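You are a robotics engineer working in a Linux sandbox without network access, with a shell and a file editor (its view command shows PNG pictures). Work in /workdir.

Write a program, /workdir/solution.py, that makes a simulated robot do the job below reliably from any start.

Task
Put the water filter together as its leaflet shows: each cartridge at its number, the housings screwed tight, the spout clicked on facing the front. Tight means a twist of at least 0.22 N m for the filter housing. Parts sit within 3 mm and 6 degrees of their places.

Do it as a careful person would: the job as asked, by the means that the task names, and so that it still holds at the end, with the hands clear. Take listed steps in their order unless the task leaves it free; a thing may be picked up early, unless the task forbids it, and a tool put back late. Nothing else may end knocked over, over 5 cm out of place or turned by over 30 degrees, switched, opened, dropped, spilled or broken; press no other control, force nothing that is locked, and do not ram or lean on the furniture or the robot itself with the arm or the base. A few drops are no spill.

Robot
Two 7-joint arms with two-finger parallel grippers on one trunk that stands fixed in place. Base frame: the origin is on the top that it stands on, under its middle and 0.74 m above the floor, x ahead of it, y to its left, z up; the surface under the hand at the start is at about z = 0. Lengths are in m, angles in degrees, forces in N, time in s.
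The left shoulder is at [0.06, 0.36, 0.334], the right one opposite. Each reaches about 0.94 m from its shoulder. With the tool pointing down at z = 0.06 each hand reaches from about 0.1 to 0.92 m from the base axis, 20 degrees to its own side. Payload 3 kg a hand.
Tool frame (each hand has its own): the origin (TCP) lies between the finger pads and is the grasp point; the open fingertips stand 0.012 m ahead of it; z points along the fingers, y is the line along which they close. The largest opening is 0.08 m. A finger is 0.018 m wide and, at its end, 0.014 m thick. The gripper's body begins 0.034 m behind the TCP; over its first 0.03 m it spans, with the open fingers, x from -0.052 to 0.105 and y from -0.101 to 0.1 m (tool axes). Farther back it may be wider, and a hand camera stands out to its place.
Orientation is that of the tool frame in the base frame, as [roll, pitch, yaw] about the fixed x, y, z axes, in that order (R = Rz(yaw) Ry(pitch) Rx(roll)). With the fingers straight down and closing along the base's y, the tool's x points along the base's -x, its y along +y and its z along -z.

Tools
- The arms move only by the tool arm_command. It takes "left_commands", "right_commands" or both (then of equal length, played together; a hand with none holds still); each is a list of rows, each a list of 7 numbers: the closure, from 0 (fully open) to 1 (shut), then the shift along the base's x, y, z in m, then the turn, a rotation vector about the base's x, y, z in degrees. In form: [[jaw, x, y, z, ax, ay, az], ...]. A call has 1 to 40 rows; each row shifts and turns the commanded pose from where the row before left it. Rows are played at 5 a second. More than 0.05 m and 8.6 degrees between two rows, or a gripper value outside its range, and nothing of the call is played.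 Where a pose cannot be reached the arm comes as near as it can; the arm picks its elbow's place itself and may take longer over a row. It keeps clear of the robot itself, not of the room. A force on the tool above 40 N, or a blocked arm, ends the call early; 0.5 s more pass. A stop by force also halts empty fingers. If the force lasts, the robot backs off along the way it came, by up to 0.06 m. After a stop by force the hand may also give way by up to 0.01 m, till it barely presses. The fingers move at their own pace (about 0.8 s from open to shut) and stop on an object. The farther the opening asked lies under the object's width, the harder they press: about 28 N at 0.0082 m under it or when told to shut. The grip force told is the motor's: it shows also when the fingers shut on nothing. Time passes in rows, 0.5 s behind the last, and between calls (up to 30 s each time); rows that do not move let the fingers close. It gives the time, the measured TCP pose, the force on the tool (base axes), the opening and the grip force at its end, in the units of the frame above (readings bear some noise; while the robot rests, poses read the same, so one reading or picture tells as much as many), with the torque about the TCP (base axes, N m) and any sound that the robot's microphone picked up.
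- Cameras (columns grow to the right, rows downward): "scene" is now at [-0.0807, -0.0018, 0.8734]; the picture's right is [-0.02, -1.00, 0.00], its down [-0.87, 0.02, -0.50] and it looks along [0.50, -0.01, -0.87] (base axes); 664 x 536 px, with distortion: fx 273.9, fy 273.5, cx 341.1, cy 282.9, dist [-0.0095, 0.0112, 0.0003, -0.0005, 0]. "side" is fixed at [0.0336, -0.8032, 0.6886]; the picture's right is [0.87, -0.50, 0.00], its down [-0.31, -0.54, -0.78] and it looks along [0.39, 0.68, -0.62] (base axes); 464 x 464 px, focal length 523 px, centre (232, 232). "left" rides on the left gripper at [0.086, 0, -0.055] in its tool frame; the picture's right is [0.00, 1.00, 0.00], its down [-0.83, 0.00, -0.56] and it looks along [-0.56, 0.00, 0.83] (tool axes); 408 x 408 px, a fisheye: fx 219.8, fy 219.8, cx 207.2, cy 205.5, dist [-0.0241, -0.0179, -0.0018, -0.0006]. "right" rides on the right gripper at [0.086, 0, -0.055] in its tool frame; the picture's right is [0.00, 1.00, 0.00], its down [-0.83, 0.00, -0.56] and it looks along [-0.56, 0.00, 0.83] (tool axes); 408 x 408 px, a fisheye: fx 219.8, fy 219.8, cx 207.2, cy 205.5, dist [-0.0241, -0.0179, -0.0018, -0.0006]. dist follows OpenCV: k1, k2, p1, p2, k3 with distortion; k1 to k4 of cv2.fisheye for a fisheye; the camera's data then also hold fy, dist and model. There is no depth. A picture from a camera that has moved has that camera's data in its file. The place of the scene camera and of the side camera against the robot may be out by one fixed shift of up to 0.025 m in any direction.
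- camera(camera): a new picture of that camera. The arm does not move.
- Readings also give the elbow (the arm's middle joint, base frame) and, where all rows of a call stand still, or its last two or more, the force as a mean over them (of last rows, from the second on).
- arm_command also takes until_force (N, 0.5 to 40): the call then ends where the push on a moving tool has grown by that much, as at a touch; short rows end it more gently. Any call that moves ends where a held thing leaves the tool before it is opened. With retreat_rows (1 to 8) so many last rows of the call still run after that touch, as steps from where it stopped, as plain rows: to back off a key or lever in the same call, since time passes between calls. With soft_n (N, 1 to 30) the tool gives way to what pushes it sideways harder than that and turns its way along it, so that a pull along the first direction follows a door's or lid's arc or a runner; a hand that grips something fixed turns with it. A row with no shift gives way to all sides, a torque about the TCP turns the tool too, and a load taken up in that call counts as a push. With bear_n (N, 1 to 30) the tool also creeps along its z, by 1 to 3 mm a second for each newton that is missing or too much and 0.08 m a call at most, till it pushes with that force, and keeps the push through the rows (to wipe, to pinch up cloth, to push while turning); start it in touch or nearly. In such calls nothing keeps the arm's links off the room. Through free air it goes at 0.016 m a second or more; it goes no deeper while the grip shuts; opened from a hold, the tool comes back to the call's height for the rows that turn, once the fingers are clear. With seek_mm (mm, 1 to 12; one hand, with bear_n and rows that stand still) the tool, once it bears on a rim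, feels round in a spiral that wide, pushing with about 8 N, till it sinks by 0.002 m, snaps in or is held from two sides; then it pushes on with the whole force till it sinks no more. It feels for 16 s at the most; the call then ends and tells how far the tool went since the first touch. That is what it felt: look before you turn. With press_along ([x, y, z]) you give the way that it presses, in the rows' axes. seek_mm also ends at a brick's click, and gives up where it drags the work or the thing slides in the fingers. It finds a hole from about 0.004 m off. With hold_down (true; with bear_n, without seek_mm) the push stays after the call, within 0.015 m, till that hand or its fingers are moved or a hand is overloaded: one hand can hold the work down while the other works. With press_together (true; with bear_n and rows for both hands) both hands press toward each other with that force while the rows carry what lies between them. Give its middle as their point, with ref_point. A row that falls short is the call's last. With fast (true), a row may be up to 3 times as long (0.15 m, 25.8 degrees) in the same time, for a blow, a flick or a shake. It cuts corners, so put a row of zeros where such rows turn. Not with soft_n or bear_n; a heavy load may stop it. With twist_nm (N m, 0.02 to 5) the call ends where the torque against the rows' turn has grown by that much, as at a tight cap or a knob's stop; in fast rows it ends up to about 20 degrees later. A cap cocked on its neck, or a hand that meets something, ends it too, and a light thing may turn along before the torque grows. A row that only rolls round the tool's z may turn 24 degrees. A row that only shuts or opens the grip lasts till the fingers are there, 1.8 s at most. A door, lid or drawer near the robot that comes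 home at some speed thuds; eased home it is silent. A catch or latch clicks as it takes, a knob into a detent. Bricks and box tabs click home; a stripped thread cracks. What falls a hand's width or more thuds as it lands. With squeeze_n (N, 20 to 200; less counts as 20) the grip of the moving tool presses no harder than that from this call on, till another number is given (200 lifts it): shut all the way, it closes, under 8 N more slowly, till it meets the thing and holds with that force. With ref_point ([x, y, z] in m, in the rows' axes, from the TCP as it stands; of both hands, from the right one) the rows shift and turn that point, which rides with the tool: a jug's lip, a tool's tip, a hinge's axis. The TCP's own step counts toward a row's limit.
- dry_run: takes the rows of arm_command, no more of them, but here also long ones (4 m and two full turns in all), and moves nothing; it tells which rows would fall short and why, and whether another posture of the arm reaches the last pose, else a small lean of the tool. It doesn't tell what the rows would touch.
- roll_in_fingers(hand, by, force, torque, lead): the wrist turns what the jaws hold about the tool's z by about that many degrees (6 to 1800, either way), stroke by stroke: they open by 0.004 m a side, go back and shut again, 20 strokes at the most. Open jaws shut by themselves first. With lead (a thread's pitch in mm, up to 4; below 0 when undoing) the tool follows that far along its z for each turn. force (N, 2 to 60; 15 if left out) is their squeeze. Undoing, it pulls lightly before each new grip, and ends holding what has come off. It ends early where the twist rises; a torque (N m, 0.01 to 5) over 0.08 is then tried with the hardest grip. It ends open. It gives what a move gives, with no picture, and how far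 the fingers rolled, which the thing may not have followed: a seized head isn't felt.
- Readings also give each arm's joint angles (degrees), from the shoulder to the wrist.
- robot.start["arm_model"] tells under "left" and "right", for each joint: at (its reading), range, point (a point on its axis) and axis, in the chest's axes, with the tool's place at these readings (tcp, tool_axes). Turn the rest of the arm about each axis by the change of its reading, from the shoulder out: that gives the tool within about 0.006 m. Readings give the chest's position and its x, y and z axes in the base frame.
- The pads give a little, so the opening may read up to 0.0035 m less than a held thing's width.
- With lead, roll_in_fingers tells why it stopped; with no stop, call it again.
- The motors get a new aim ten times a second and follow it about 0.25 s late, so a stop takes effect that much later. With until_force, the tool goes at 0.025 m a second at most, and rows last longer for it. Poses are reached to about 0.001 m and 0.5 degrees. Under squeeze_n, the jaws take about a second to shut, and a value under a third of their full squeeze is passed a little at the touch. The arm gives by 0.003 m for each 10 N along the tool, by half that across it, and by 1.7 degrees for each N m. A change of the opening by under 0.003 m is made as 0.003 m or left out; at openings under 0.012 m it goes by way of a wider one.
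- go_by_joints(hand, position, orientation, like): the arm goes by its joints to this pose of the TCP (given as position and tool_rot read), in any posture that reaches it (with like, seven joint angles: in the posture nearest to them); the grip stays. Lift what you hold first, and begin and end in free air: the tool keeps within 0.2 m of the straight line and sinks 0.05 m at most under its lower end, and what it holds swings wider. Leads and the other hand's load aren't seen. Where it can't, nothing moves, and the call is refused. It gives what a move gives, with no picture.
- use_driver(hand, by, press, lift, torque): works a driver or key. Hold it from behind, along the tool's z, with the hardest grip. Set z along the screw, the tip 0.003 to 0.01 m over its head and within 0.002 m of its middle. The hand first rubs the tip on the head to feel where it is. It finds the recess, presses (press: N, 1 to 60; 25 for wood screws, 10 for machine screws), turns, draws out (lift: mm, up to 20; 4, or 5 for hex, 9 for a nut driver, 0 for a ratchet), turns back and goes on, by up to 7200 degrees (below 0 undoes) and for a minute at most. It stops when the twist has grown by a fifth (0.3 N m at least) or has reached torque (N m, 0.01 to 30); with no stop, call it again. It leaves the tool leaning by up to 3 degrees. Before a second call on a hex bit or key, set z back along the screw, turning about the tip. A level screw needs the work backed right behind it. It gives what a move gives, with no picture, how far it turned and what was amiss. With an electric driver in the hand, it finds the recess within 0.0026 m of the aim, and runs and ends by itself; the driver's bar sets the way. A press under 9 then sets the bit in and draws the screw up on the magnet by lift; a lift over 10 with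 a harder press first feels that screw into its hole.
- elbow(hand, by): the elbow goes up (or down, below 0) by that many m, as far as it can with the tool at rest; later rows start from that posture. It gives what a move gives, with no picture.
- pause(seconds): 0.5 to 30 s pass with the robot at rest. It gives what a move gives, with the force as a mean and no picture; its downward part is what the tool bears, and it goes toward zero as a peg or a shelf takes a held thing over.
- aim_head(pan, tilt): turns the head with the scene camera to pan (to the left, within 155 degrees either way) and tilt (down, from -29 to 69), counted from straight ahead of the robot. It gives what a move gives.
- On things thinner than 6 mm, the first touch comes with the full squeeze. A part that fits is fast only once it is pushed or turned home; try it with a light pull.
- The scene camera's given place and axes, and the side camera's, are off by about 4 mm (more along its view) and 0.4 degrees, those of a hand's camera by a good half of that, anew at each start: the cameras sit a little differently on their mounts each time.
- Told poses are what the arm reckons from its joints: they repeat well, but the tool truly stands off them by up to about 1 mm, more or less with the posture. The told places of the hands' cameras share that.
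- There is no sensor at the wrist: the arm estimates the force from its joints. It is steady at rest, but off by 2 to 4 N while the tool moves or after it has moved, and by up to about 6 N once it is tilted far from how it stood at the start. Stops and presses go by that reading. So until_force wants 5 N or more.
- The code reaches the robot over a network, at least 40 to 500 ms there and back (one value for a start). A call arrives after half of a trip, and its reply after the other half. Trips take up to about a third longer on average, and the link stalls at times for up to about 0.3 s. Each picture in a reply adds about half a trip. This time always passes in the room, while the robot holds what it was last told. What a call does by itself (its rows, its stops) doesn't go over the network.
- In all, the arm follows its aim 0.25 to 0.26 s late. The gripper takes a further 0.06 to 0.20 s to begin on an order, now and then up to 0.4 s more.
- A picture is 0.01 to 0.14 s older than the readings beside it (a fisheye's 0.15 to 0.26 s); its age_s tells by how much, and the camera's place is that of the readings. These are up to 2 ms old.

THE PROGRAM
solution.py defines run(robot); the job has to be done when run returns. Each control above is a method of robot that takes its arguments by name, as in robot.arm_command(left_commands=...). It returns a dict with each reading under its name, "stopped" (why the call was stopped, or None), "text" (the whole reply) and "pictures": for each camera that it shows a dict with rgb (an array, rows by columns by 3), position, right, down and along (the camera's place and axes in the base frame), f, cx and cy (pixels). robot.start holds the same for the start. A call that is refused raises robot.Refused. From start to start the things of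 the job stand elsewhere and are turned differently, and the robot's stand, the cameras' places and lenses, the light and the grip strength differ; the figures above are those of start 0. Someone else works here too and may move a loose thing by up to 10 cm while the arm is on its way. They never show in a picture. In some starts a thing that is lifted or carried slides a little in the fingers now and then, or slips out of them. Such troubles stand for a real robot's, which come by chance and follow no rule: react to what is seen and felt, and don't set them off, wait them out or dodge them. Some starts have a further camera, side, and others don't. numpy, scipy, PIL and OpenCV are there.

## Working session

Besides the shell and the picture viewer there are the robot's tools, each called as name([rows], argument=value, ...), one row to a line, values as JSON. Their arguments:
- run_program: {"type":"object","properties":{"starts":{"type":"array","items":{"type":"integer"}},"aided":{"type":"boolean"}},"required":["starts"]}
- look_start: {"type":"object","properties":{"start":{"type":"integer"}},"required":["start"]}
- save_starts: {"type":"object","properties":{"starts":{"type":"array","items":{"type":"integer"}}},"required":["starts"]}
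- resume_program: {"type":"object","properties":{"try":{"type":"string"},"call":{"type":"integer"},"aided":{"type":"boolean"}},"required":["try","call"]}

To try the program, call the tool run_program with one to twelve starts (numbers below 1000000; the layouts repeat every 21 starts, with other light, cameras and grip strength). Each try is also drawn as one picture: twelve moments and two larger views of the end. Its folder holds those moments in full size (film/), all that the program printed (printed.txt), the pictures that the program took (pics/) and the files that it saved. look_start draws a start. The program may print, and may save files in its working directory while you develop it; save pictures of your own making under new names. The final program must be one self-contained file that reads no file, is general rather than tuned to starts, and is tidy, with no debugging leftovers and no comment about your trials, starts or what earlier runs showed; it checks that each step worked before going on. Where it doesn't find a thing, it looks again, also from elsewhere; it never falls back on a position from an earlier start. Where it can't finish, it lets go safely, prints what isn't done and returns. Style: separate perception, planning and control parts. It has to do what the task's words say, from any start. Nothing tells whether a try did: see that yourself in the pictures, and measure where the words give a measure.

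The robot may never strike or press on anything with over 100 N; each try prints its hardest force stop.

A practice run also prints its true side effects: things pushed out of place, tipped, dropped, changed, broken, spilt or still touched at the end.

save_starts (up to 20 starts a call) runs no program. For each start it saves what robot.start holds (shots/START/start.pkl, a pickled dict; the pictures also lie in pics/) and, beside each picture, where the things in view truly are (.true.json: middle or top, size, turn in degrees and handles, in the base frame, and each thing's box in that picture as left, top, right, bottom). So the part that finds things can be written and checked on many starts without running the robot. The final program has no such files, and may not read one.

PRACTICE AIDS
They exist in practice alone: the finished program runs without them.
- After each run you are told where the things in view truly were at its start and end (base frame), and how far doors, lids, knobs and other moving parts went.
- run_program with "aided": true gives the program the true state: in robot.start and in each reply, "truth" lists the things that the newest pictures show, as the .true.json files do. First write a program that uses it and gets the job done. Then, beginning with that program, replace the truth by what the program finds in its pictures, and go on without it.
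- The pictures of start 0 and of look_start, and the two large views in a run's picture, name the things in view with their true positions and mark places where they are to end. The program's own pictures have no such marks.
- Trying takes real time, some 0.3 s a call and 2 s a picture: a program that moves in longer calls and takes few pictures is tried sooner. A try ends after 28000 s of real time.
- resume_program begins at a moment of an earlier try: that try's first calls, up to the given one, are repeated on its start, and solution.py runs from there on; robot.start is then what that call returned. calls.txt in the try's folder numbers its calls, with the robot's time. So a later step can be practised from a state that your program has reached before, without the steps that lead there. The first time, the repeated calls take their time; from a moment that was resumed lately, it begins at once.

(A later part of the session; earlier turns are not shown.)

View /workdir/v/a.png

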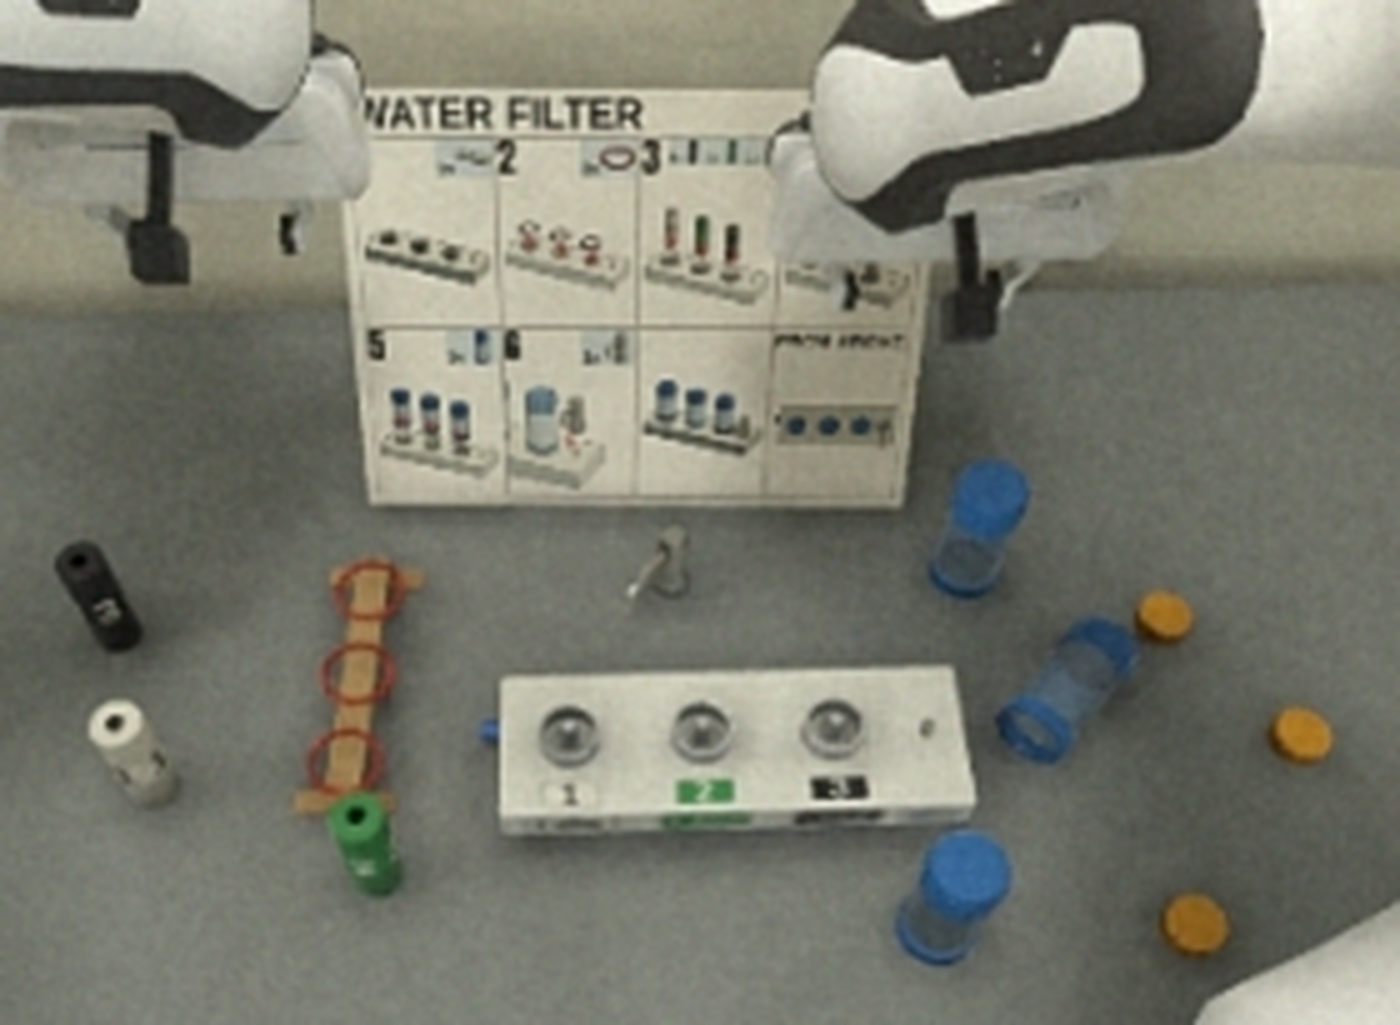

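View /workdir/v/b.png

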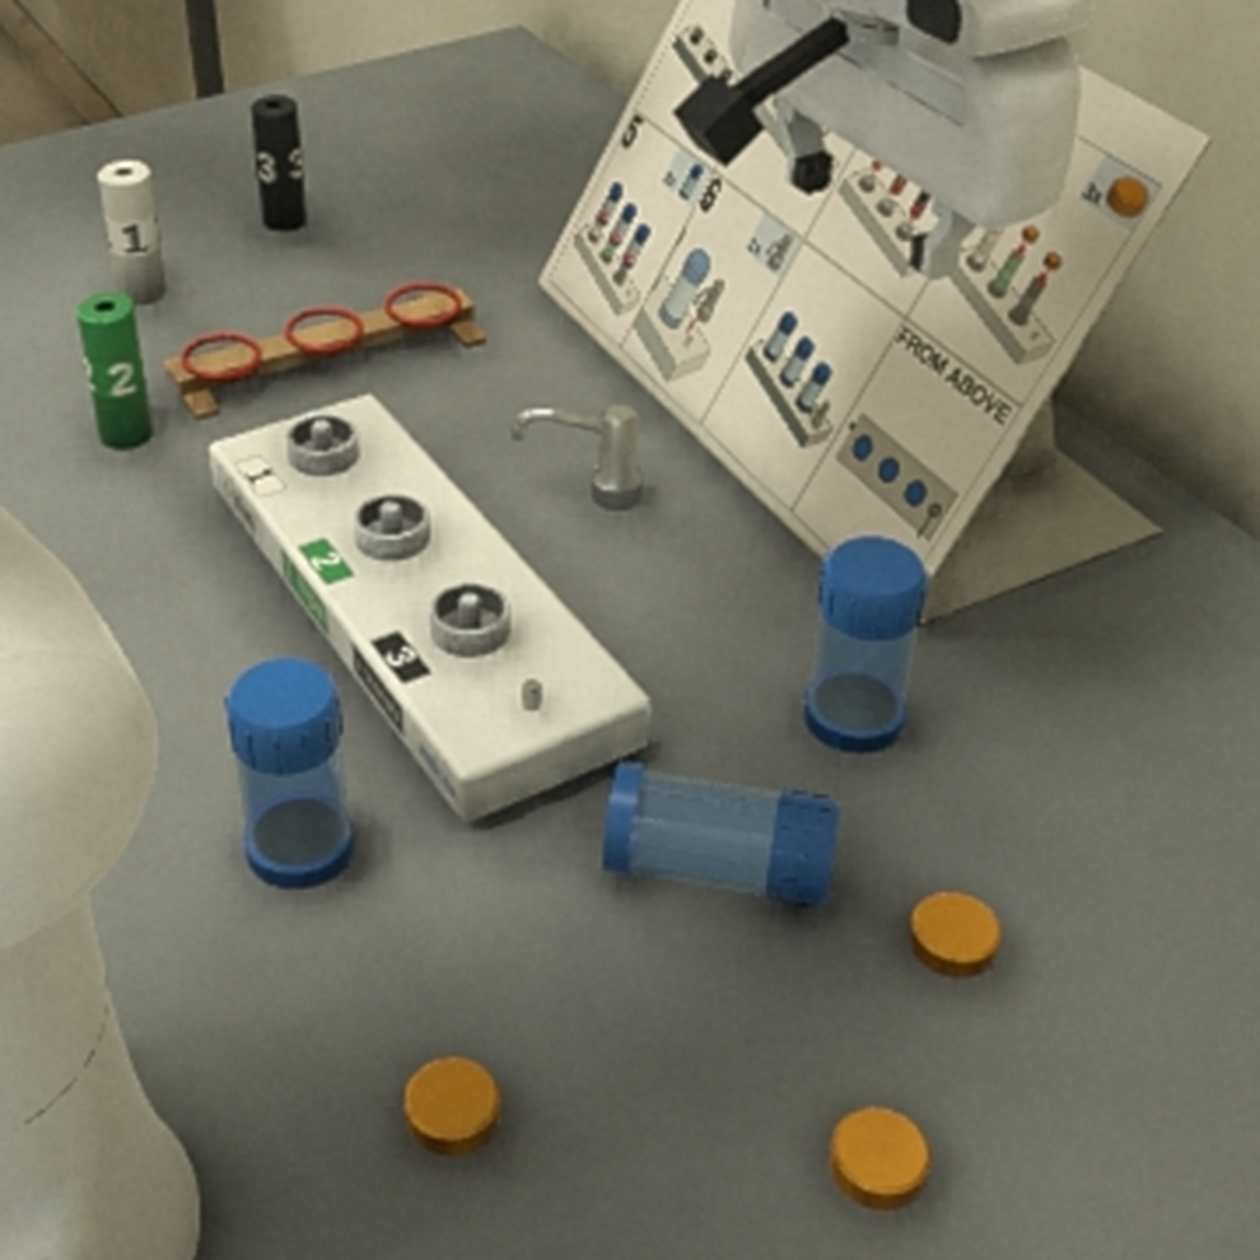

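```bash
cd /workdir; python3 -c "
from PIL import Image,ImageDraw
for k in range(2):
    W=Image.new('RGB',(464*4,464*3))
    for i in range(12):
        s=k*12+i
        im=Image.open(f'shots/{s}/pics/000_side.png').convert('RGB'); ImageDraw.Draw(im).text((5,5),str(s),fill=(255,0,0))
        W.paste(im,(i%4*464,i//4*464))
    W.save(f'v/side{k}.png')
    W=Image.new('RGB',(464*4,400*3))
    for i in range(12):
        s=k*12+i
        im=Image.open(f'shots/{s}/pics/000_scene.png').convert('RGB').crop((100,80,564,480)); ImageDraw.Draw(im).text((5,5),str(s),fill=(255,0,0))
        W.paste(im,(i%4*464,i//4*400))
    W.save(f'v/scene{k}.png')
"
```

```text
(no output)
```

View /workdir/v/side0.png

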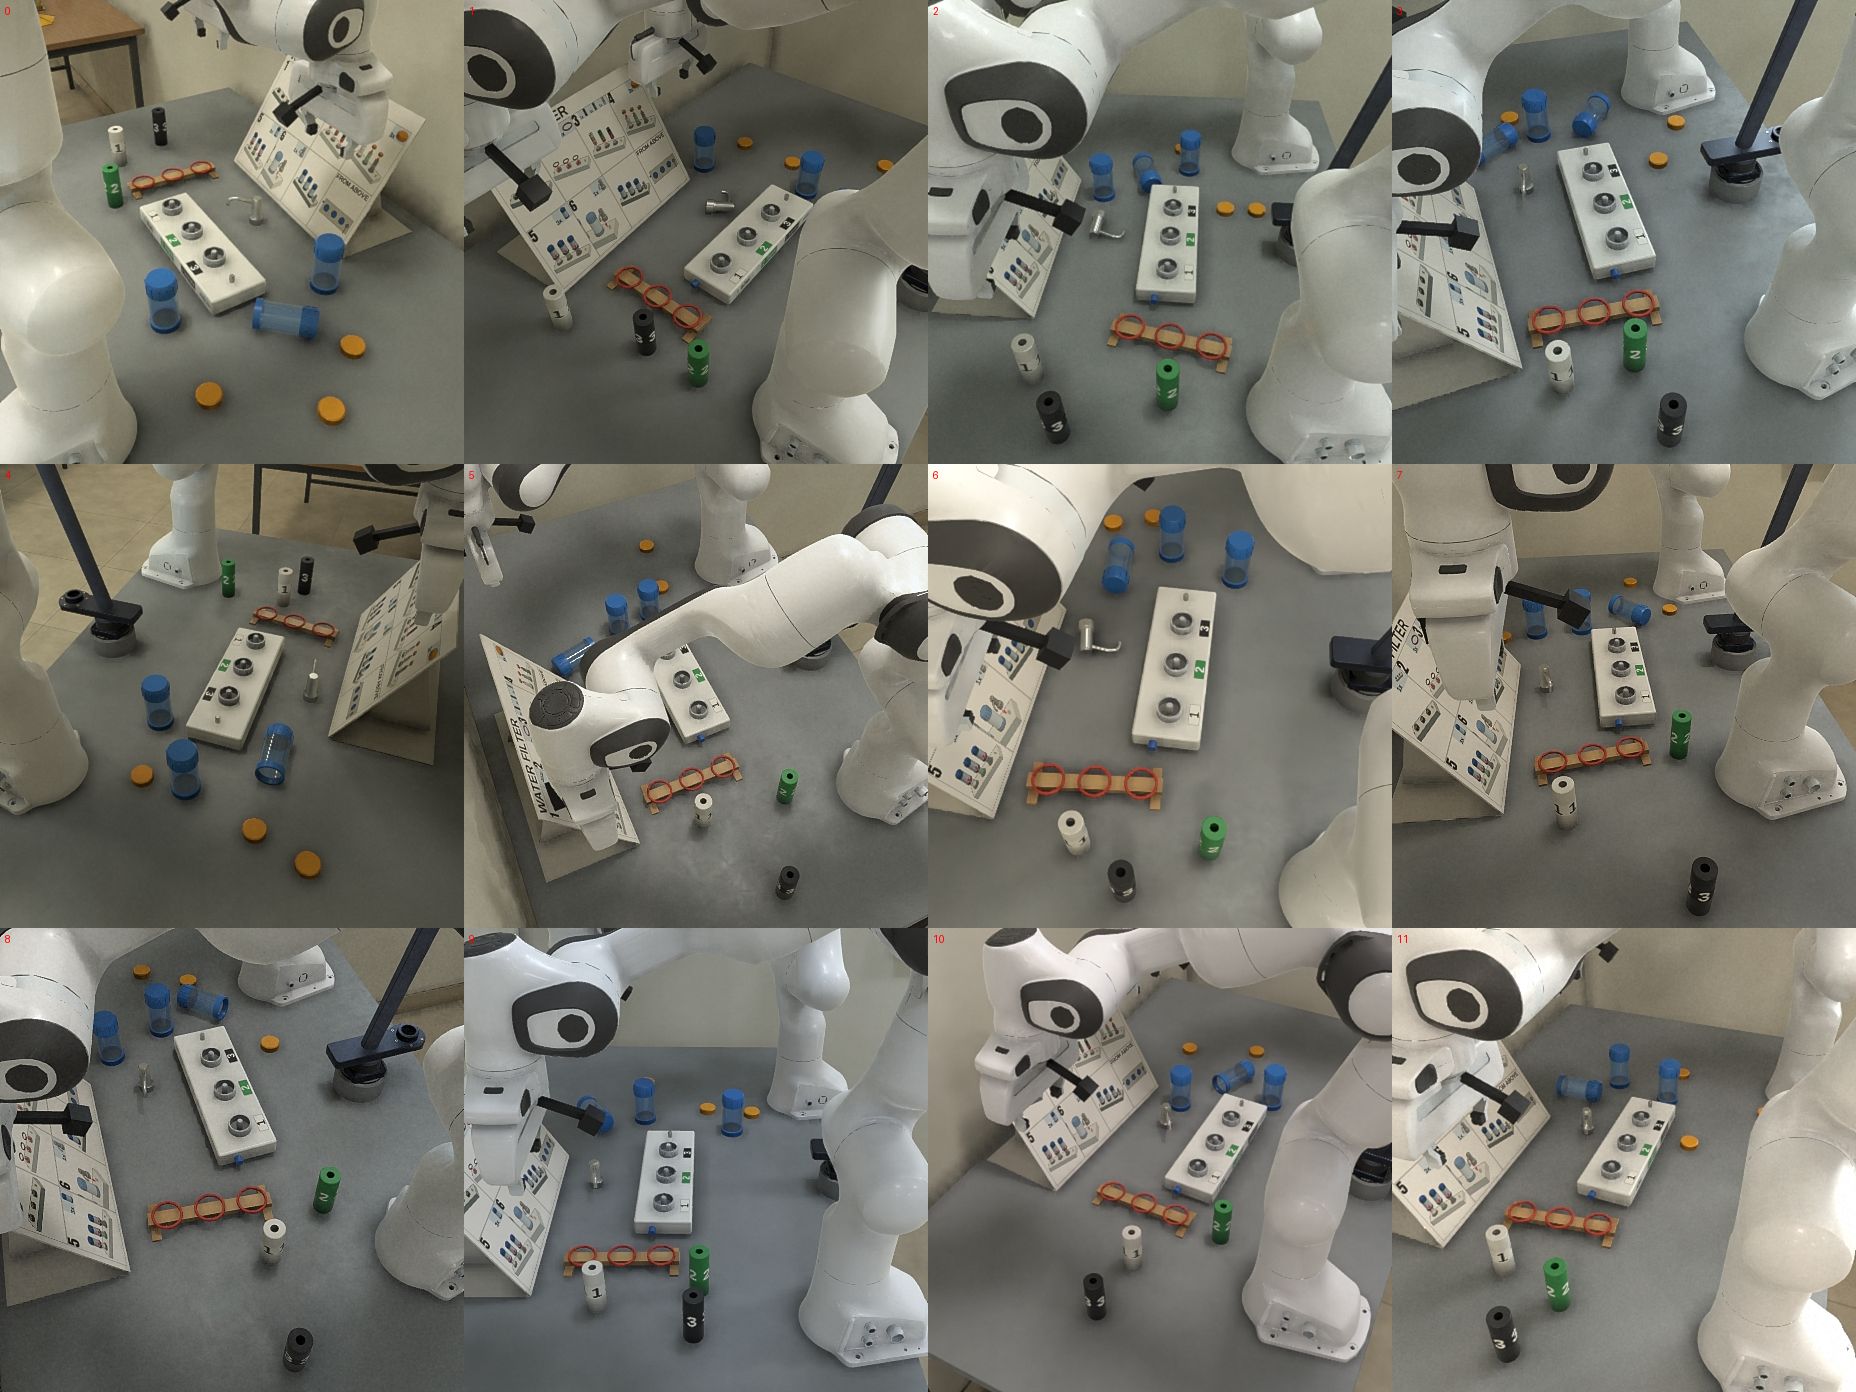

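View /workdir/v/scene0.png

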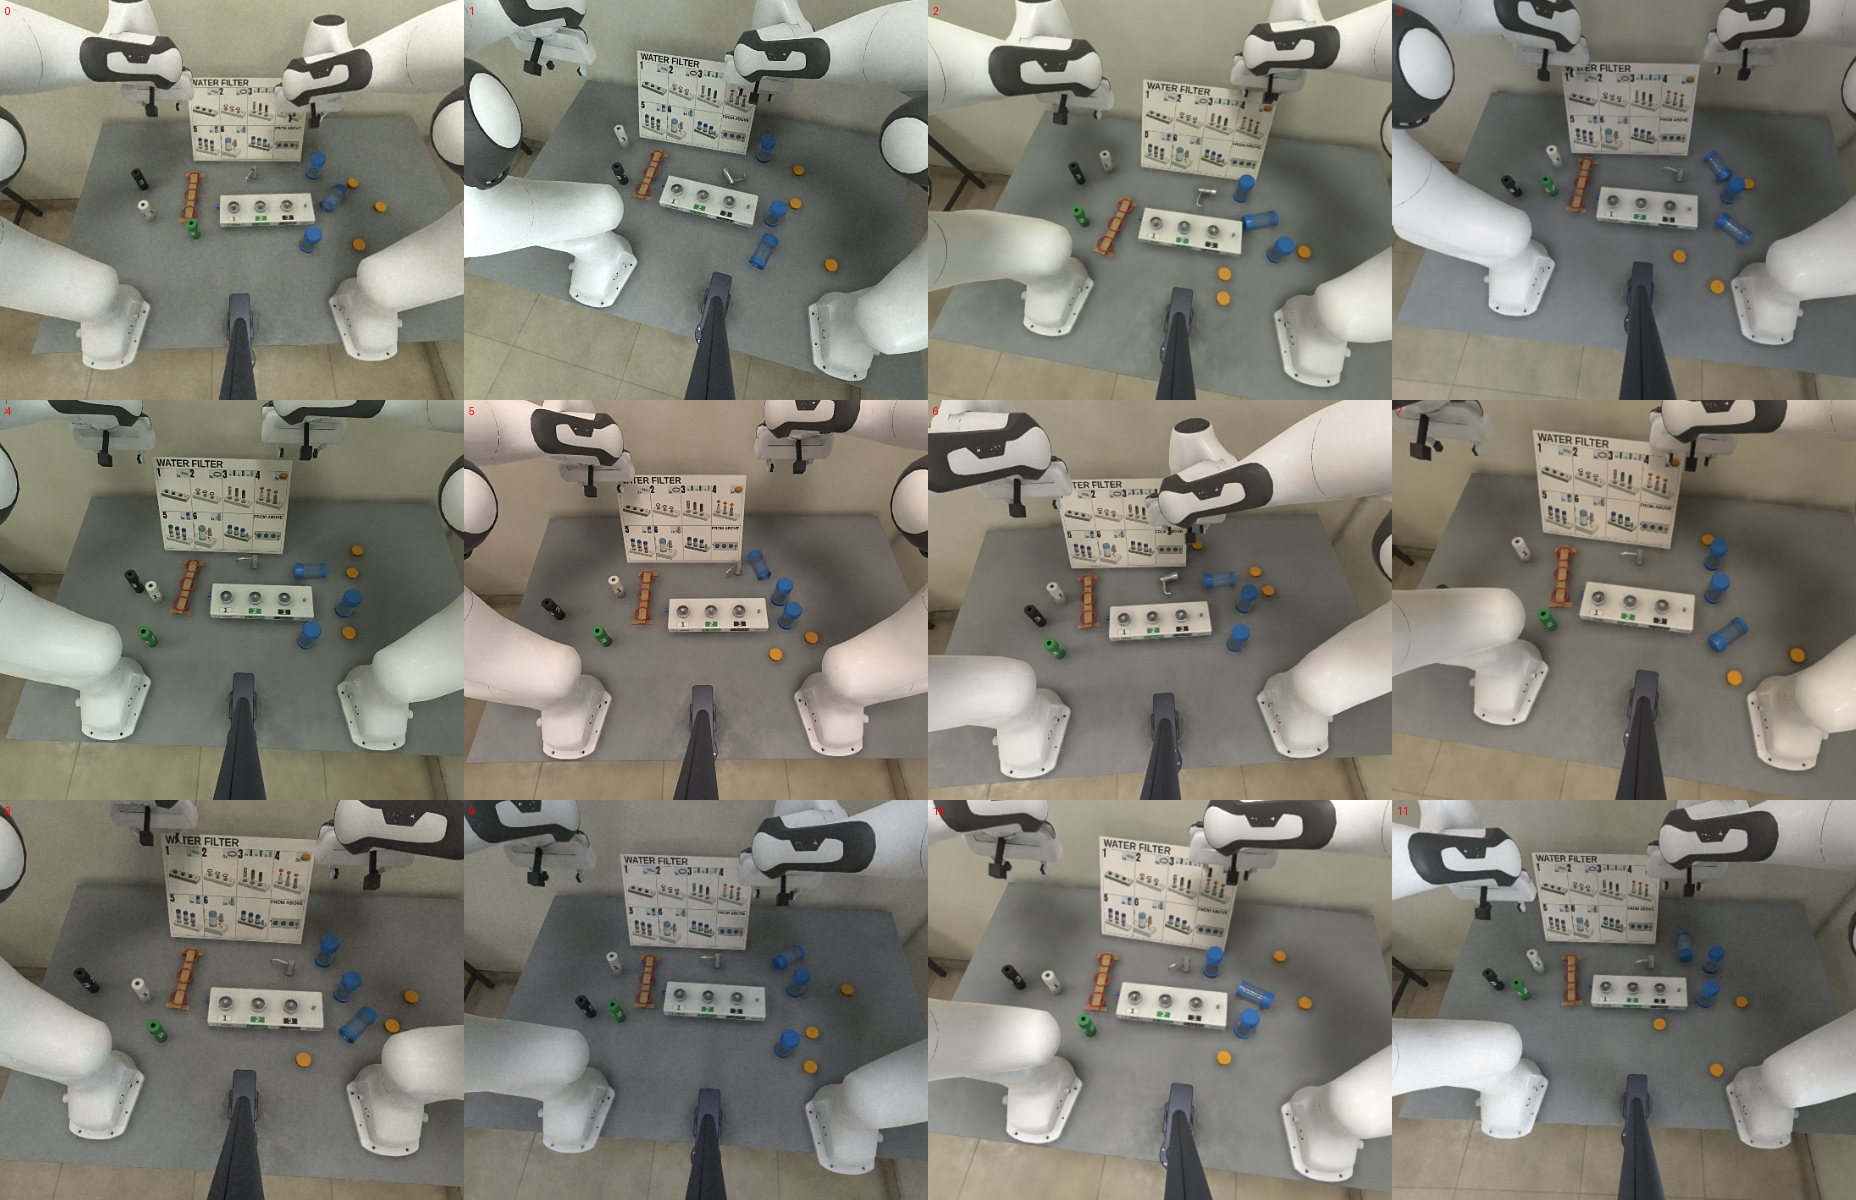

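View /workdir/v/scene1.png

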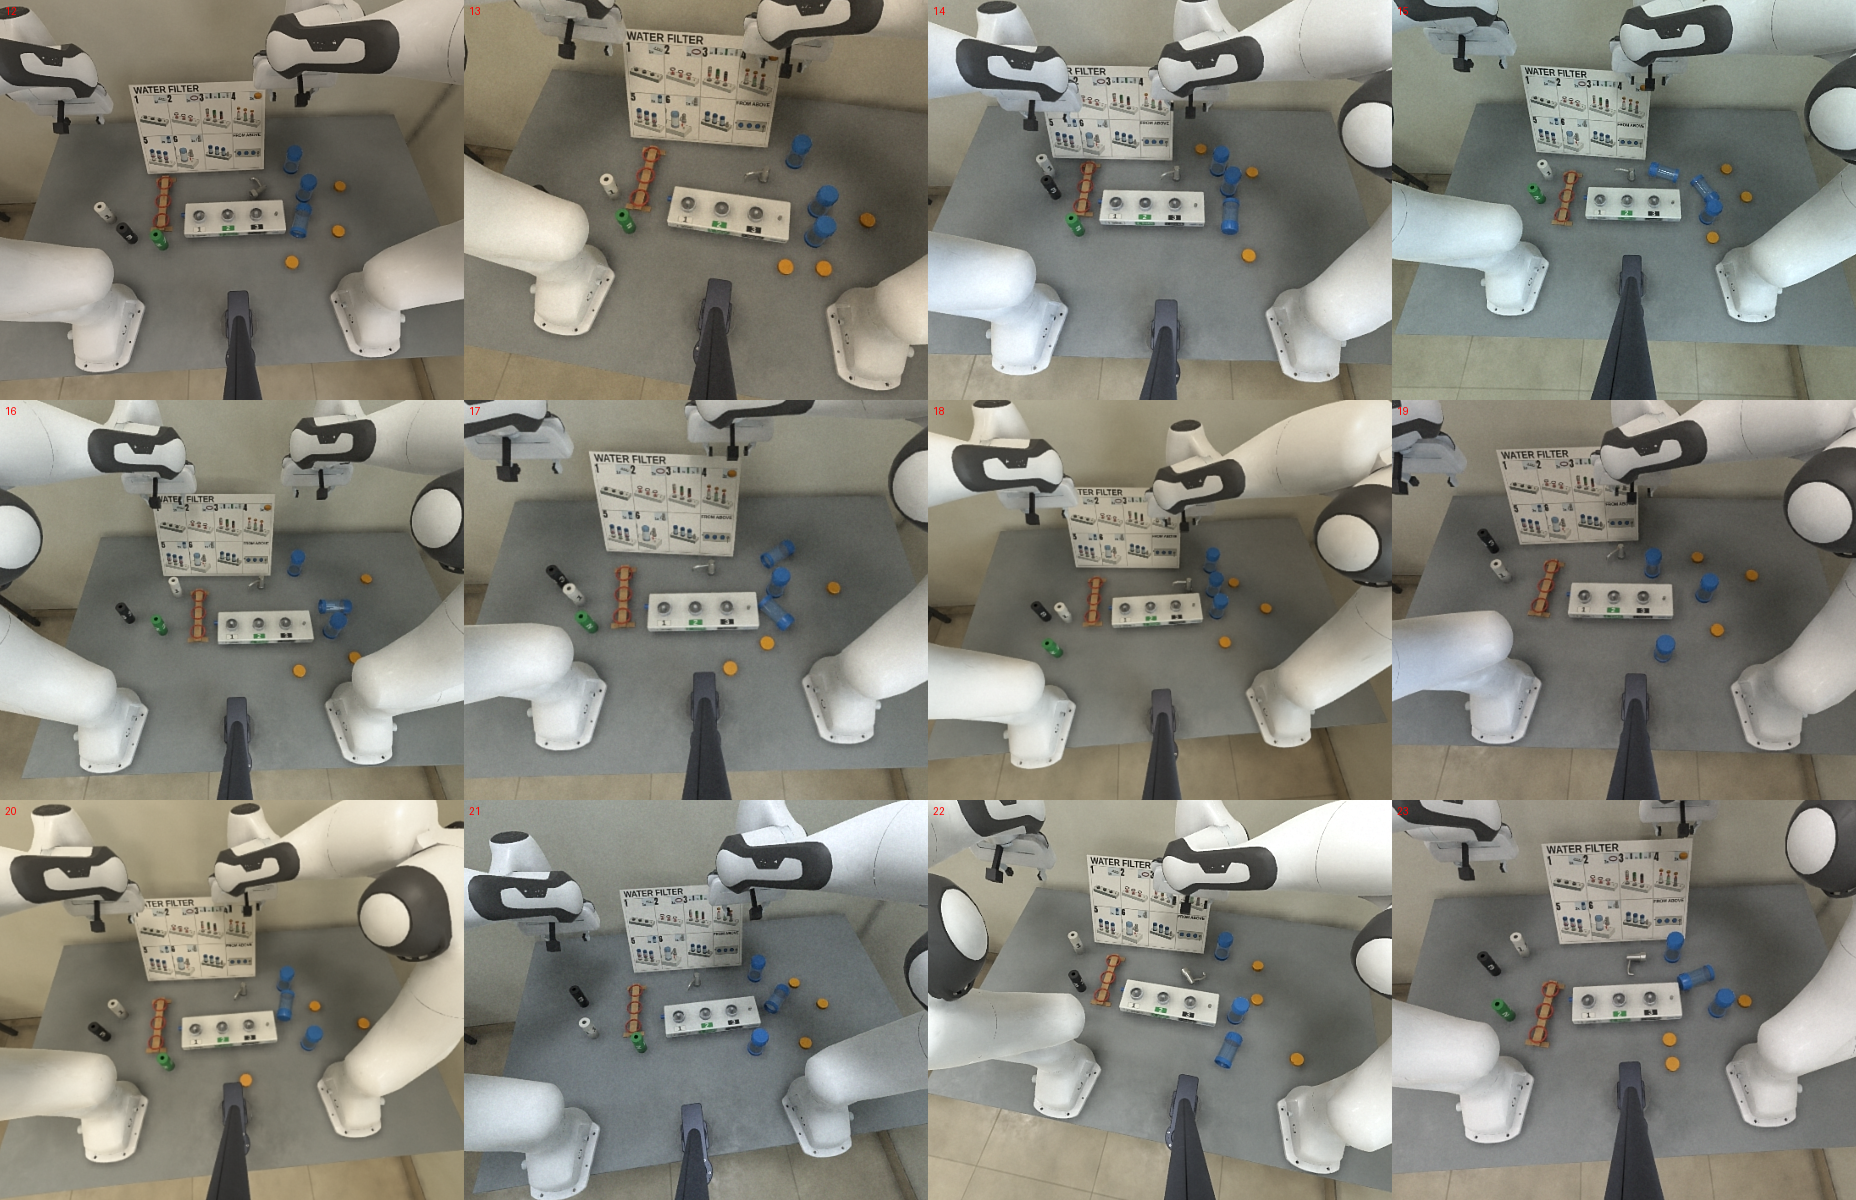

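```bash
cd /workdir; cat > util_truth.py <<'E'
import json,glob
def truth(s):
    out={}
    for f in glob.glob(f'/workdir/shots/{s}/pics/*.true.json'):
        for x in json.load(open(f))['things']:
            out[(x['name'],tuple(x['centre']))]=x
    return sorted(out.values(),key=lambda x:(x['name'],x['centre']))
E
python3 -c "
from util_truth import truth
for s in range(22):
    t=truth(s)
    def f(n,yaw=False):
        return ' '.join('(%d,%d%s%s)'%(x['centre'][0]*1000,x['centre'][1]*1000,(',y%d'%x['yaw']) if yaw or x['tilt'] else '',(',T%d'%x['tilt']) if x['tilt'] else '') for x in t if n in x['name'])
    print(s,'base',f('base',1),'leaf',f('leaflet',1),'rest',f('rest',1),'spout',f('spout',1),'\n    cart',f('cartr'),'H',f('housing'),'cap',f('cap'))
print(set(x['name'] for s in range(24) for x in truth(s)))
"
```

```text
0 base (370,-93,y-90) leaf (695,-46,y-92) rest (440,164,y-93) spout (506,-53,y-126) 
    cart (492,348) (291,143) (362,303) H (242,-228) (409,-342,y-133,T90) (530,-291) cap (236,-396) (375,-506) (478,-432)
1 base (320,107,y-90) leaf (638,230,y-87) rest (377,334,y-90) spout (452,36,y-83,T95) 
    cart (328,419) (221,409) (482,476) H (191,-110,y-18,T90) (315,-122) (562,-51) cap (205,-322) (392,-191) (532,-186)
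2 base  leaf (600,4,y-90) rest (256,245,y-101) spout (409,-36,y145,T95) 
    cart (410,416) (253,353) (474,326) H (241,-272) (341,-215,y109,T90) (439,-156) cap (83,-119) (154,-118) (263,-360)
3 base  leaf (578,90,y-86) rest (341,231,y-93) spout (403,-76,y172) 
    cart (288,446) (302,325) (413,331) H (227,-272,y55,T90) (346,-267) (448,-231,y-147,T90) cap (44,-223) (123,-110) (400,-336)
4 base (320,-43,y-90) leaf (618,85,y-90) rest (377,195,y-98) spout (462,-2,y-172) 
    cart (365,357) (181,282) (327,286) H (201,-185) (308,-313) (439,-209,y94,T90) cap (228,-319) (446,-358) (539,-387)
5 base  leaf (641,67,y-91) rest (399,198,y-91) spout (485,-110,y-143) 
    cart (332,479) (236,307) (413,285) H (299,-277) (387,-263) (518,-205,y15,T90) cap (187,-227) (218,-506) (241,-348)
6 base (320,7,y-90) leaf (649,100,y-93) rest (420,240,y-85) spout (467,-44,y158,T95) 
    cart (349,391) (234,316) (427,334) H (232,-232) (365,-285) (461,-212,y92,T90) cap (415,-380) (498,-352) (635,-157)
7 base (270,57,y-90) leaf (592,185,y-91) rest (346,293,y-82) spout (427,91,y-167) 
    cart (214,582) (185,289) (395,422) H (218,-206,y134,T90) (345,-167) (459,-160) cap (107,-231) (193,-401) (541,-142)
8 base (270,-43,y-90) leaf (610,48,y-91) rest (366,194,y-96) spout (409,-97,y169) 
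    cart (320,466) (178,238) (295,300) H (234,-308,y-45,T90) (336,-278) (454,-227) cap (131,-156) (241,-408) (335,-478)
9 base (370,7,y-90) leaf (690,113,y-89) rest (440,234,y-89) spout (518,24,y-170) 
    cart (307,396) (299,299) (471,339) H (226,-214) (438,-265) (557,-246,y124,T90) cap (175,-290) (285,-307) (448,-440)
10 base (320,57,y-90) leaf (655,107,y-93) rest (385,280,y-89) spout (451,44,y-147) 
    cart (343,533) (216,278) (337,412) H (273,-164) (383,-195,y-112,T90) (468,-60) cap (180,-111) (382,-350) (547,-281)
11 base (370,7,y-90) leaf (687,154,y-90) rest (422,242,y-82) spout (479,-16,y-158) 
    cart (384,492) (350,391) (465,364) H (354,-225) (492,-257) (562,-164,y-177,T90) cap (115,-242) (259,-70) (350,-350)
12 base (320,7,y-90) leaf (617,98,y-90) rest (396,239,y-90) spout (445,-72,y1,T95) 
    cart (270,330) (244,230) (343,408) H (303,-214,y-20,T90) (405,-241) (524,-211) cap (170,-169) (266,-332) (434,-373)
13 base (270,7,y-90) leaf (596,130,y-86) rest (352,252,y-91) spout (394,-61,y-155) 
    cart (227,494) (195,262) (285,328) H (244,-233) (330,-240) (478,-170) cap (152,-161) (164,-258) (317,-374)
14 base (370,57,y-90) leaf (668,202,y-90) rest (446,275,y-90) spout (485,-2,y-149) 
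    cart (421,372) (293,273) (502,405) H (343,-190,y172,T90) (454,-195) (534,-164) cap (224,-238) (523,-281) (621,-109)
15 base (270,7,y-90) leaf (571,165,y-93) rest  spout (385,34,y174) 
    cart (186,475) (286,328) (377,311) H (235,-254) (327,-250,y-147,T90) (397,-106,y72,T90) cap (161,-266) (314,-400) (428,-343)
16 base  leaf (651,68,y-91) rest (381,131,y-89) spout (488,-79,y-147) 
    cart (370,375) (322,253) (471,213) H (305,-331) (393,-358,y-91,T90) (572,-237) cap (169,-202) (207,-392) (524,-514)
17 base (270,7,y-90) leaf (583,101,y-94) rest (333,242,y-87) spout (409,-5,y-163) 
    cart (379,435) (231,328) (316,374) H (258,-214,y-141,T90) (344,-225) (466,-245,y-56,T90) cap (102,-72) (173,-182) (347,-408)
18 base (370,7,y-90) leaf (679,102,y-94) rest (433,231,y-91) spout (465,-101,y-173) 
    cart (376,403) (238,343) (366,323) H (354,-219) (445,-219) (559,-224) cap (235,-228) (356,-404) (479,-306)
19 base (320,57,y-90) leaf (653,215,y-87) rest (371,296,y-97) spout (485,75,y-135) 
    cart (522,506) (209,402) (402,435) H (157,-78) (353,-214) (442,-48) cap (232,-244) (429,-379) (497,-204)
20 base (270,7,y-90) leaf (600,89,y-92) rest (319,247,y-92) spout (406,-50,y-126) 
    cart (288,430) (166,204) (368,379) H (204,-268) (344,-210,y162,T90) (441,-221) cap (97,-42) (258,-478) (342,-321)
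21 base (370,-93,y-90) leaf (695,-46,y-92) rest (440,164,y-93) spout (506,-53,y-126) 
    cart (492,348) (291,143) (362,303) H (242,-228) (409,-342,y-133,T90) (530,-291) cap (236,-396) (375,-506) (478,-432)
{'carbon cartridge', 'filter housing', 'seal rest', 'filter spout', 'filter leaflet', 'sealing ring', 'block cartridge', 'sediment cartridge', 'water filter base', 'end cap'}
```

look_start(start=2)

```text
time_s: 0.0
left_position: [0.454, 0.3446, 0.3005]
left_tool_rot: [-180.0, 0.0, 179.9]
left_ft_force: [0.0, 0.0, 0.0]
left_moment: [0.0, 0.0, 0.0]
left_finger_gap: 0.0801
left_grip_force: 0.0
left_joint angles: [0.4, -24.8, 1.8, 149.0, 0.9, 55.7, 1.4]
left_elbow: [0.0018, 0.3581, 0.656]
right_position: [0.6381, -0.1503, 0.2709]
right_tool_rot: [180.0, 0.0, 180.0]
right_ft_force: [0.0, 0.0, 0.0]
right_moment: [0.0, 0.0, 0.0]
right_finger_gap: 0.0801
right_grip_force: 0.1
right_joint angles: [16.2, 14.8, 4.0, 108.4, -1.2, 56.9, 20.8]
right_elbow: [0.2122, -0.3099, 0.6188]
chest position: [-0.0001, 0.0001, 0.3339]
chest axes: [[1.0, 0.0, 0.0], [0.0, 1.0, 0.0], [0.0, 0.0, 1.0]]
head pan, tilt: [9.4, 61.7]
pictures: runs/003_start2/pics/000_scene.png, runs/003_start2/pics/000_right.png, runs/003_start2/pics/000_left.png, runs/003_start2/pics/000_side.png
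```

View /workdir/runs/003_start2/pics/000_side.png

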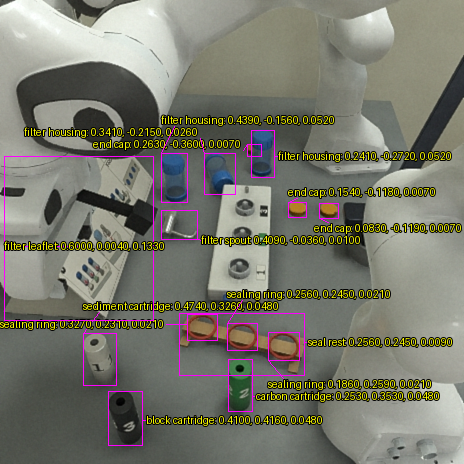

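```bash
cd /workdir; mkdir -p dev; cat > dev/lib0.py <<'E'
import numpy as np, pickle, time
from scipy.spatial.transform import Rotation as Rot
DOWN = np.diag([-1.0, 1.0, -1.0])
def rz(a): return Rot.from_euler('z', a, degrees=True).as_matrix()
def ry(a): return Rot.from_euler('y', a, degrees=True).as_matrix()
def rx(a): return Rot.from_euler('x', a, degrees=True).as_matrix()
def down(yaw=0.0, pitch=0.0): return rz(yaw) @ ry(pitch) @ DOWN
class Bot:
    def __init__(s, robot):
        s.r = robot; s.last = robot.start; s.jaw = {'left': 0.0, 'right': 0.0}; s.truth = robot.start.get('truth'); s.n=0
    def take(s, rep, show=False):
        s.last = rep
        if rep.get('truth'): s.truth = rep['truth']
        if show: print(rep['text'])
        return rep
    def pose(s, h):
        return np.array(s.last[h + '_position']), Rot.from_euler('xyz', s.last[h + '_tool_rot'], degrees=True).as_matrix()
    def rows(s, h, p, R, jaw, step=0.04, turn=8.0):
        p0, R0 = s.pose(h)
        d = np.asarray(p) - p0
        w = Rot.from_matrix(R @ R0.T).as_rotvec(degrees=True)
        n = int(max(1, np.ceil(np.linalg.norm(d) / step), np.ceil(np.linalg.norm(w) / turn)))
        return [[jaw, *(d / n), *(w / n)]] * n
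    def cmd(s, h, rows, show=False, **k):
        rows = [[float(v) for v in r] for r in rows]
        s.jaw[h] = rows[-1][0]
        rep = s.take(s.r.arm_command(**{h + '_commands': rows}, **k), show)
        if rep['stopped']: print('stopped:', rep['stopped'])
        return rep
    def move(s, h, p=None, R=None, jaw=None, step=0.04, turn=8.0, show=False, **k):
        p0, R0 = s.pose(h)
        p = p0 if p is None else p; R = R0 if R is None else R
        rows = s.rows(h, p, R, s.jaw[h] if jaw is None else jaw, step, turn)
        for i in range(0, len(rows), 40):
            rep = s.cmd(h, rows[i:i + 40], show, **k)
        p1, R1 = s.pose(h)
        print(h, 'at', p1, 'err', np.round((p1 - p) * 1000, 1), np.round(Rot.from_matrix(R1 @ R.T).as_rotvec(degrees=True), 1), 'q', rep[h + '_joint angles'], 'F', rep[h + '_ft_force'], 'gap', rep[h + '_finger_gap'], 't', rep['time_s'])
        return rep
    def grip(s, h, jaw, show=False, **k):
        rep = s.cmd(h, [[jaw, 0, 0, 0, 0, 0, 0]], show, **k)
        print(h, 'gap', rep[h + '_finger_gap'], 'grip', rep[h + '_grip_force'], 'F', rep[h + '_ft_force'])
        return rep
    def cam(s, c, show=False):
        rep = s.r.camera(camera=c)
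        if show: print({k: v for k, v in rep.items() if k != 'pictures'})
        if rep.get('truth'): s.truth = rep['truth']
        return rep['pictures'][c]
    def look(s, h, target, dist, yaw=0.0, pitch=0.0):
        R = down(yaw, pitch)
        c = np.asarray(target) - R @ np.array([-0.56, 0, 0.83]) * dist
        s.move(h, c - R @ np.array([0.086, 0, -0.055]), R)
E
cat > dev/e1.py <<'E'
def run(robot):
    b = Bot(robot)
    print(list(robot.start))
    rep = b.move('left', [0.45, 0.30, 0.33], down(), show=True)
    print({k: v for k, v in rep.items() if k not in ('pictures','text','truth')}, list(rep['pictures']))
    b.move('right', [0.45, -0.3, 0.33], down())
    b.cam('scene', True)
    # leaflet: camera facing it
    for y in (0.06, -0.14):
        b.move('right', [0.50, y, 0.30], down(0, -15)); b.cam('right')
        b.move('right', [0.57, y, 0.21], down(0, -15)); b.cam('right')
        b.move('right', [0.52, y, 0.13], down(0, -15)); b.cam('right')
        b.move('right', [0.50, y, 0.30], down(0, -15))
    b.move('right', [0.39, -0.09, 0.2], down()); b.cam('right')
    b.move('right', [0.39, -0.16, 0.09], down()); b.cam('right')
    b.move('right', [0.39, -0.215, 0.085], down()); b.cam('right')
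    b.move('right', [0.39, -0.16, 0.2], down())
    b.move('right', [0.50, -0.053, 0.10], down()); b.cam('right')
    b.move('right', [0.45, -0.16, 0.25], down())
    b.move('right', [0.42, -0.34, 0.14], down()); b.cam('right')
    b.move('left', [0.44, 0.164, 0.15], down()); b.cam('left')
    b.move('left', [0.44, 0.164, 0.07], down()); b.cam('left')
    b.move('left', [0.44, 0.164, 0.25], down())
    b.move('left', [0.362, 0.303, 0.14], down()); b.cam('left')
E
cat dev/lib0.py dev/e1.py > solution.py
```

```text
(no output)
```

run_program(starts=[0], aided=true)

```text
start 0: the program ran to its end; ended at 40 s after 36 calls; force stops 0; side effects: none; picture: runs/004_start0/film.png
truly, at the start (base frame, m): sealing ring middle [0.368, 0.168, 0.021], turned -93.0 degrees; sediment cartridge middle [0.362, 0.303, 0.048], turned -61.0 degrees; end cap middle [0.375, -0.506, 0.007], turned 13.0 degrees; sealing ring middle [0.44, 0.164, 0.021], turned -93.0 degrees; carbon cartridge middle [0.291, 0.143, 0.048], turned -48.0 degrees; end cap middle [0.478, -0.432, 0.007], turned 24.0 degrees; sealing ring middle [0.512, 0.159, 0.021], turned -93.0 degrees; block cartridge middle [0.492, 0.348, 0.048], turned 77.0 degrees; end cap middle [0.236, -0.396, 0.007], turned -145.0 degrees; filter housing middle [0.242, -0.228, 0.052], turned -92.0 degrees; filter housing middle [0.409, -0.342, 0.026], turned -133.0 degrees; filter housing middle [0.53, -0.291, 0.052], turned -93.0 degrees; filter spout middle [0.506, -0.053, 0.031], turned -126.0 degrees; filter leaflet middle [0.695, -0.046, 0.133], turned -92.0 degrees; seal rest middle [0.44, 0.164, 0.009], turned -93.0 degrees; water filter base middle [0.37, -0.093, 0.03], turned -90.0 degrees
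truly, at the end (base frame, m): sealing ring middle [0.368, 0.168, 0.021], turned -93.0 degrees; sediment cartridge middle [0.362, 0.303, 0.048], turned -61.0 degrees; end cap middle [0.375, -0.506, 0.007], turned 13.0 degrees; sealing ring middle [0.44, 0.164, 0.021], turned -93.0 degrees; carbon cartridge middle [0.291, 0.143, 0.048], turned -48.0 degrees; end cap middle [0.478, -0.432, 0.007], turned 24.0 degrees; sealing ring middle [0.512, 0.159, 0.021], turned -93.0 degrees; block cartridge middle [0.492, 0.348, 0.048], turned 77.0 degrees; end cap middle [0.236, -0.396, 0.007], turned -145.0 degrees; filter housing middle [0.242, -0.228, 0.052], turned -92.0 degrees; filter housing middle [0.409, -0.342, 0.026], turned -133.0 degrees; filter housing middle [0.53, -0.291, 0.052], turned -93.0 degrees; filter spout middle [0.506, -0.053, 0.031], turned -126.0 degrees; seal rest middle [0.44, 0.164, 0.009], turned -93.0 degrees; water filter base middle [0.37, -0.093, 0.03], turned -90.0 degrees; filter leaflet middle [0.695, -0.046, 0.133], turned -92.0 degrees
5, 71.6] F [0.1, 0.9, 0.4] gap 0.0801 t 10.6
right at [0.4995 0.0599 0.3004] err [-0.5 -0.1  0.4] [0.1 0.1 0.2] q [21.5, 7.9, 25.0, 117.2, -19.3, 46.6, 58.0] F [-1.3, 1.2, -1.4] gap 0.0801 t 12.5
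right at [ 0.5004 -0.14    0.2997] err [ 0.4  0.  -0.3] [ 0.2 -0.2  0.1] q [13.4, -13.3, 14.4, 142.4, -5.9, 37.1, 32.1] F [-0.8, 1.4, 0.7] gap 0.0801 t 14.2
right at [ 0.5706 -0.1404  0.2093] err [ 0.6 -0.4 -0.7] [-0.1  0.1 -0. ] q [10.0, 6.8, 13.3, 134.5, -17.2, 26.2, 37.8] F [-2.5, -0.1, 1.0] gap 0.0801 t 15.7
right at [ 0.5197 -0.1399  0.1301] err [-0.3  0.1  0.1] [-0.  -0.2 -0.1] q [15.0, 11.8, 7.9, 142.7, -33.2, 13.7, 54.1] F [-0.8, 1.0, 0.5] gap 0.0801 t 17.2
right at [ 0.5002 -0.1397  0.3005] err [0.2 0.3 0.5] [0.1 0.1 0. ] q [14.7, -13.3, 13.2, 142.2, -6.1, 37.7, 32.3] F [-0.6, 0.0, -0.3] gap 0.0801 t 19.1
right at [ 0.3892 -0.0903  0.1999] err [-0.8 -0.3 -0.1] [-0.2 -0.3 -0.2] q [21.6, -8.8, 18.2, 150.3, 4.0, 38.0, 36.7] F [-0.5, 0.8, 0.0] gap 0.0801 t 20.6
right at [ 0.391  -0.16    0.0901] err [1.  0.  0.1] [0.  0.3 0. ] q [16.7, 5.2, 13.5, 158.2, -3.8, 17.0, 33.8] F [-1.8, -0.2, 0.5] gap 0.0801 t 22.3
right at [ 0.3893 -0.2147  0.0844] err [-0.7  0.3 -0.6] [ 0.1  0.2 -0.1] q [12.2, 3.3, 10.9, 162.9, -2.0, 14.0, 25.2] F [-1.1, 2.1, 0.8] gap 0.0801 t 23.6
right at [ 0.3913 -0.16    0.1998] err [ 1.3  0.  -0.2] [-0.1 -0.3  0.4] q [17.2, -15.3, 14.9, 157.2, 6.0, 37.5, 26.4] F [-0.4, 0.2, 0.1] gap 0.0801 t 26.1
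right at [ 0.4996 -0.0529  0.0992] err [-0.4  0.1 -0.8] [-0.2  0.  -0.1] q [19.7, 21.3, 14.4, 129.8, -10.8, 30.0, 42.7] F [-1.6, 0.2, 0.6] gap 0.0801 t 27.9
right at [ 0.4494 -0.16    0.2513] err [-0.6  0.   1.3] [ 0.4 -0.1 -0.1] q [12.4, -12.9, 14.7, 145.6, 4.9, 46.8, 23.5] F [-0.8, -0.2, 0.4] gap 0.0801 t 29.9
right at [ 0.4199 -0.3401  0.1396] err [-0.1 -0.1 -0.4] [-0.1  0.2  0.1] q [1.9, -8.6, 1.4, 163.3, 0.4, 25.5, 2.8] F [-0.9, 0.8, 0.1] gap 0.0801 t 31.9
left at [0.4386 0.1633 0.1503] err [-1.4 -0.7  0.3] [ 0.1  0.1 -0. ] q [14.6, -0.8, 12.9, 151.2, 0.2, 29.7, 27.4] F [-0.2, 0.0, -0.2] gap 0.0801 t 34.0
left at [0.4409 0.1648 0.0697] err [ 0.9  0.8 -0.3] [-0.  0. -0.] q [15.6, 13.6, 9.9, 150.3, -8.1, 16.5, 33.1] F [0.3, 0.5, 0.1] gap 0.0801 t 35.6
left at [0.4396 0.1635 0.2507] err [-0.4 -0.5  0.7] [-0.  -0.1 -0. ] q [14.4, -14.4, 13.0, 147.3, 4.4, 46.8, 24.0] F [0.0, 0.6, 0.2] gap 0.0801 t 37.6
left at [0.3619 0.3028 0.1403] err [-0.1 -0.2  0.3] [-0.2  0.  -0.1] q [8.1, -17.8, 3.4, 172.8, 2.8, 25.0, 8.7] F [-0.4, 0.0, -0.4] gap 0.0801 t 39.3
```

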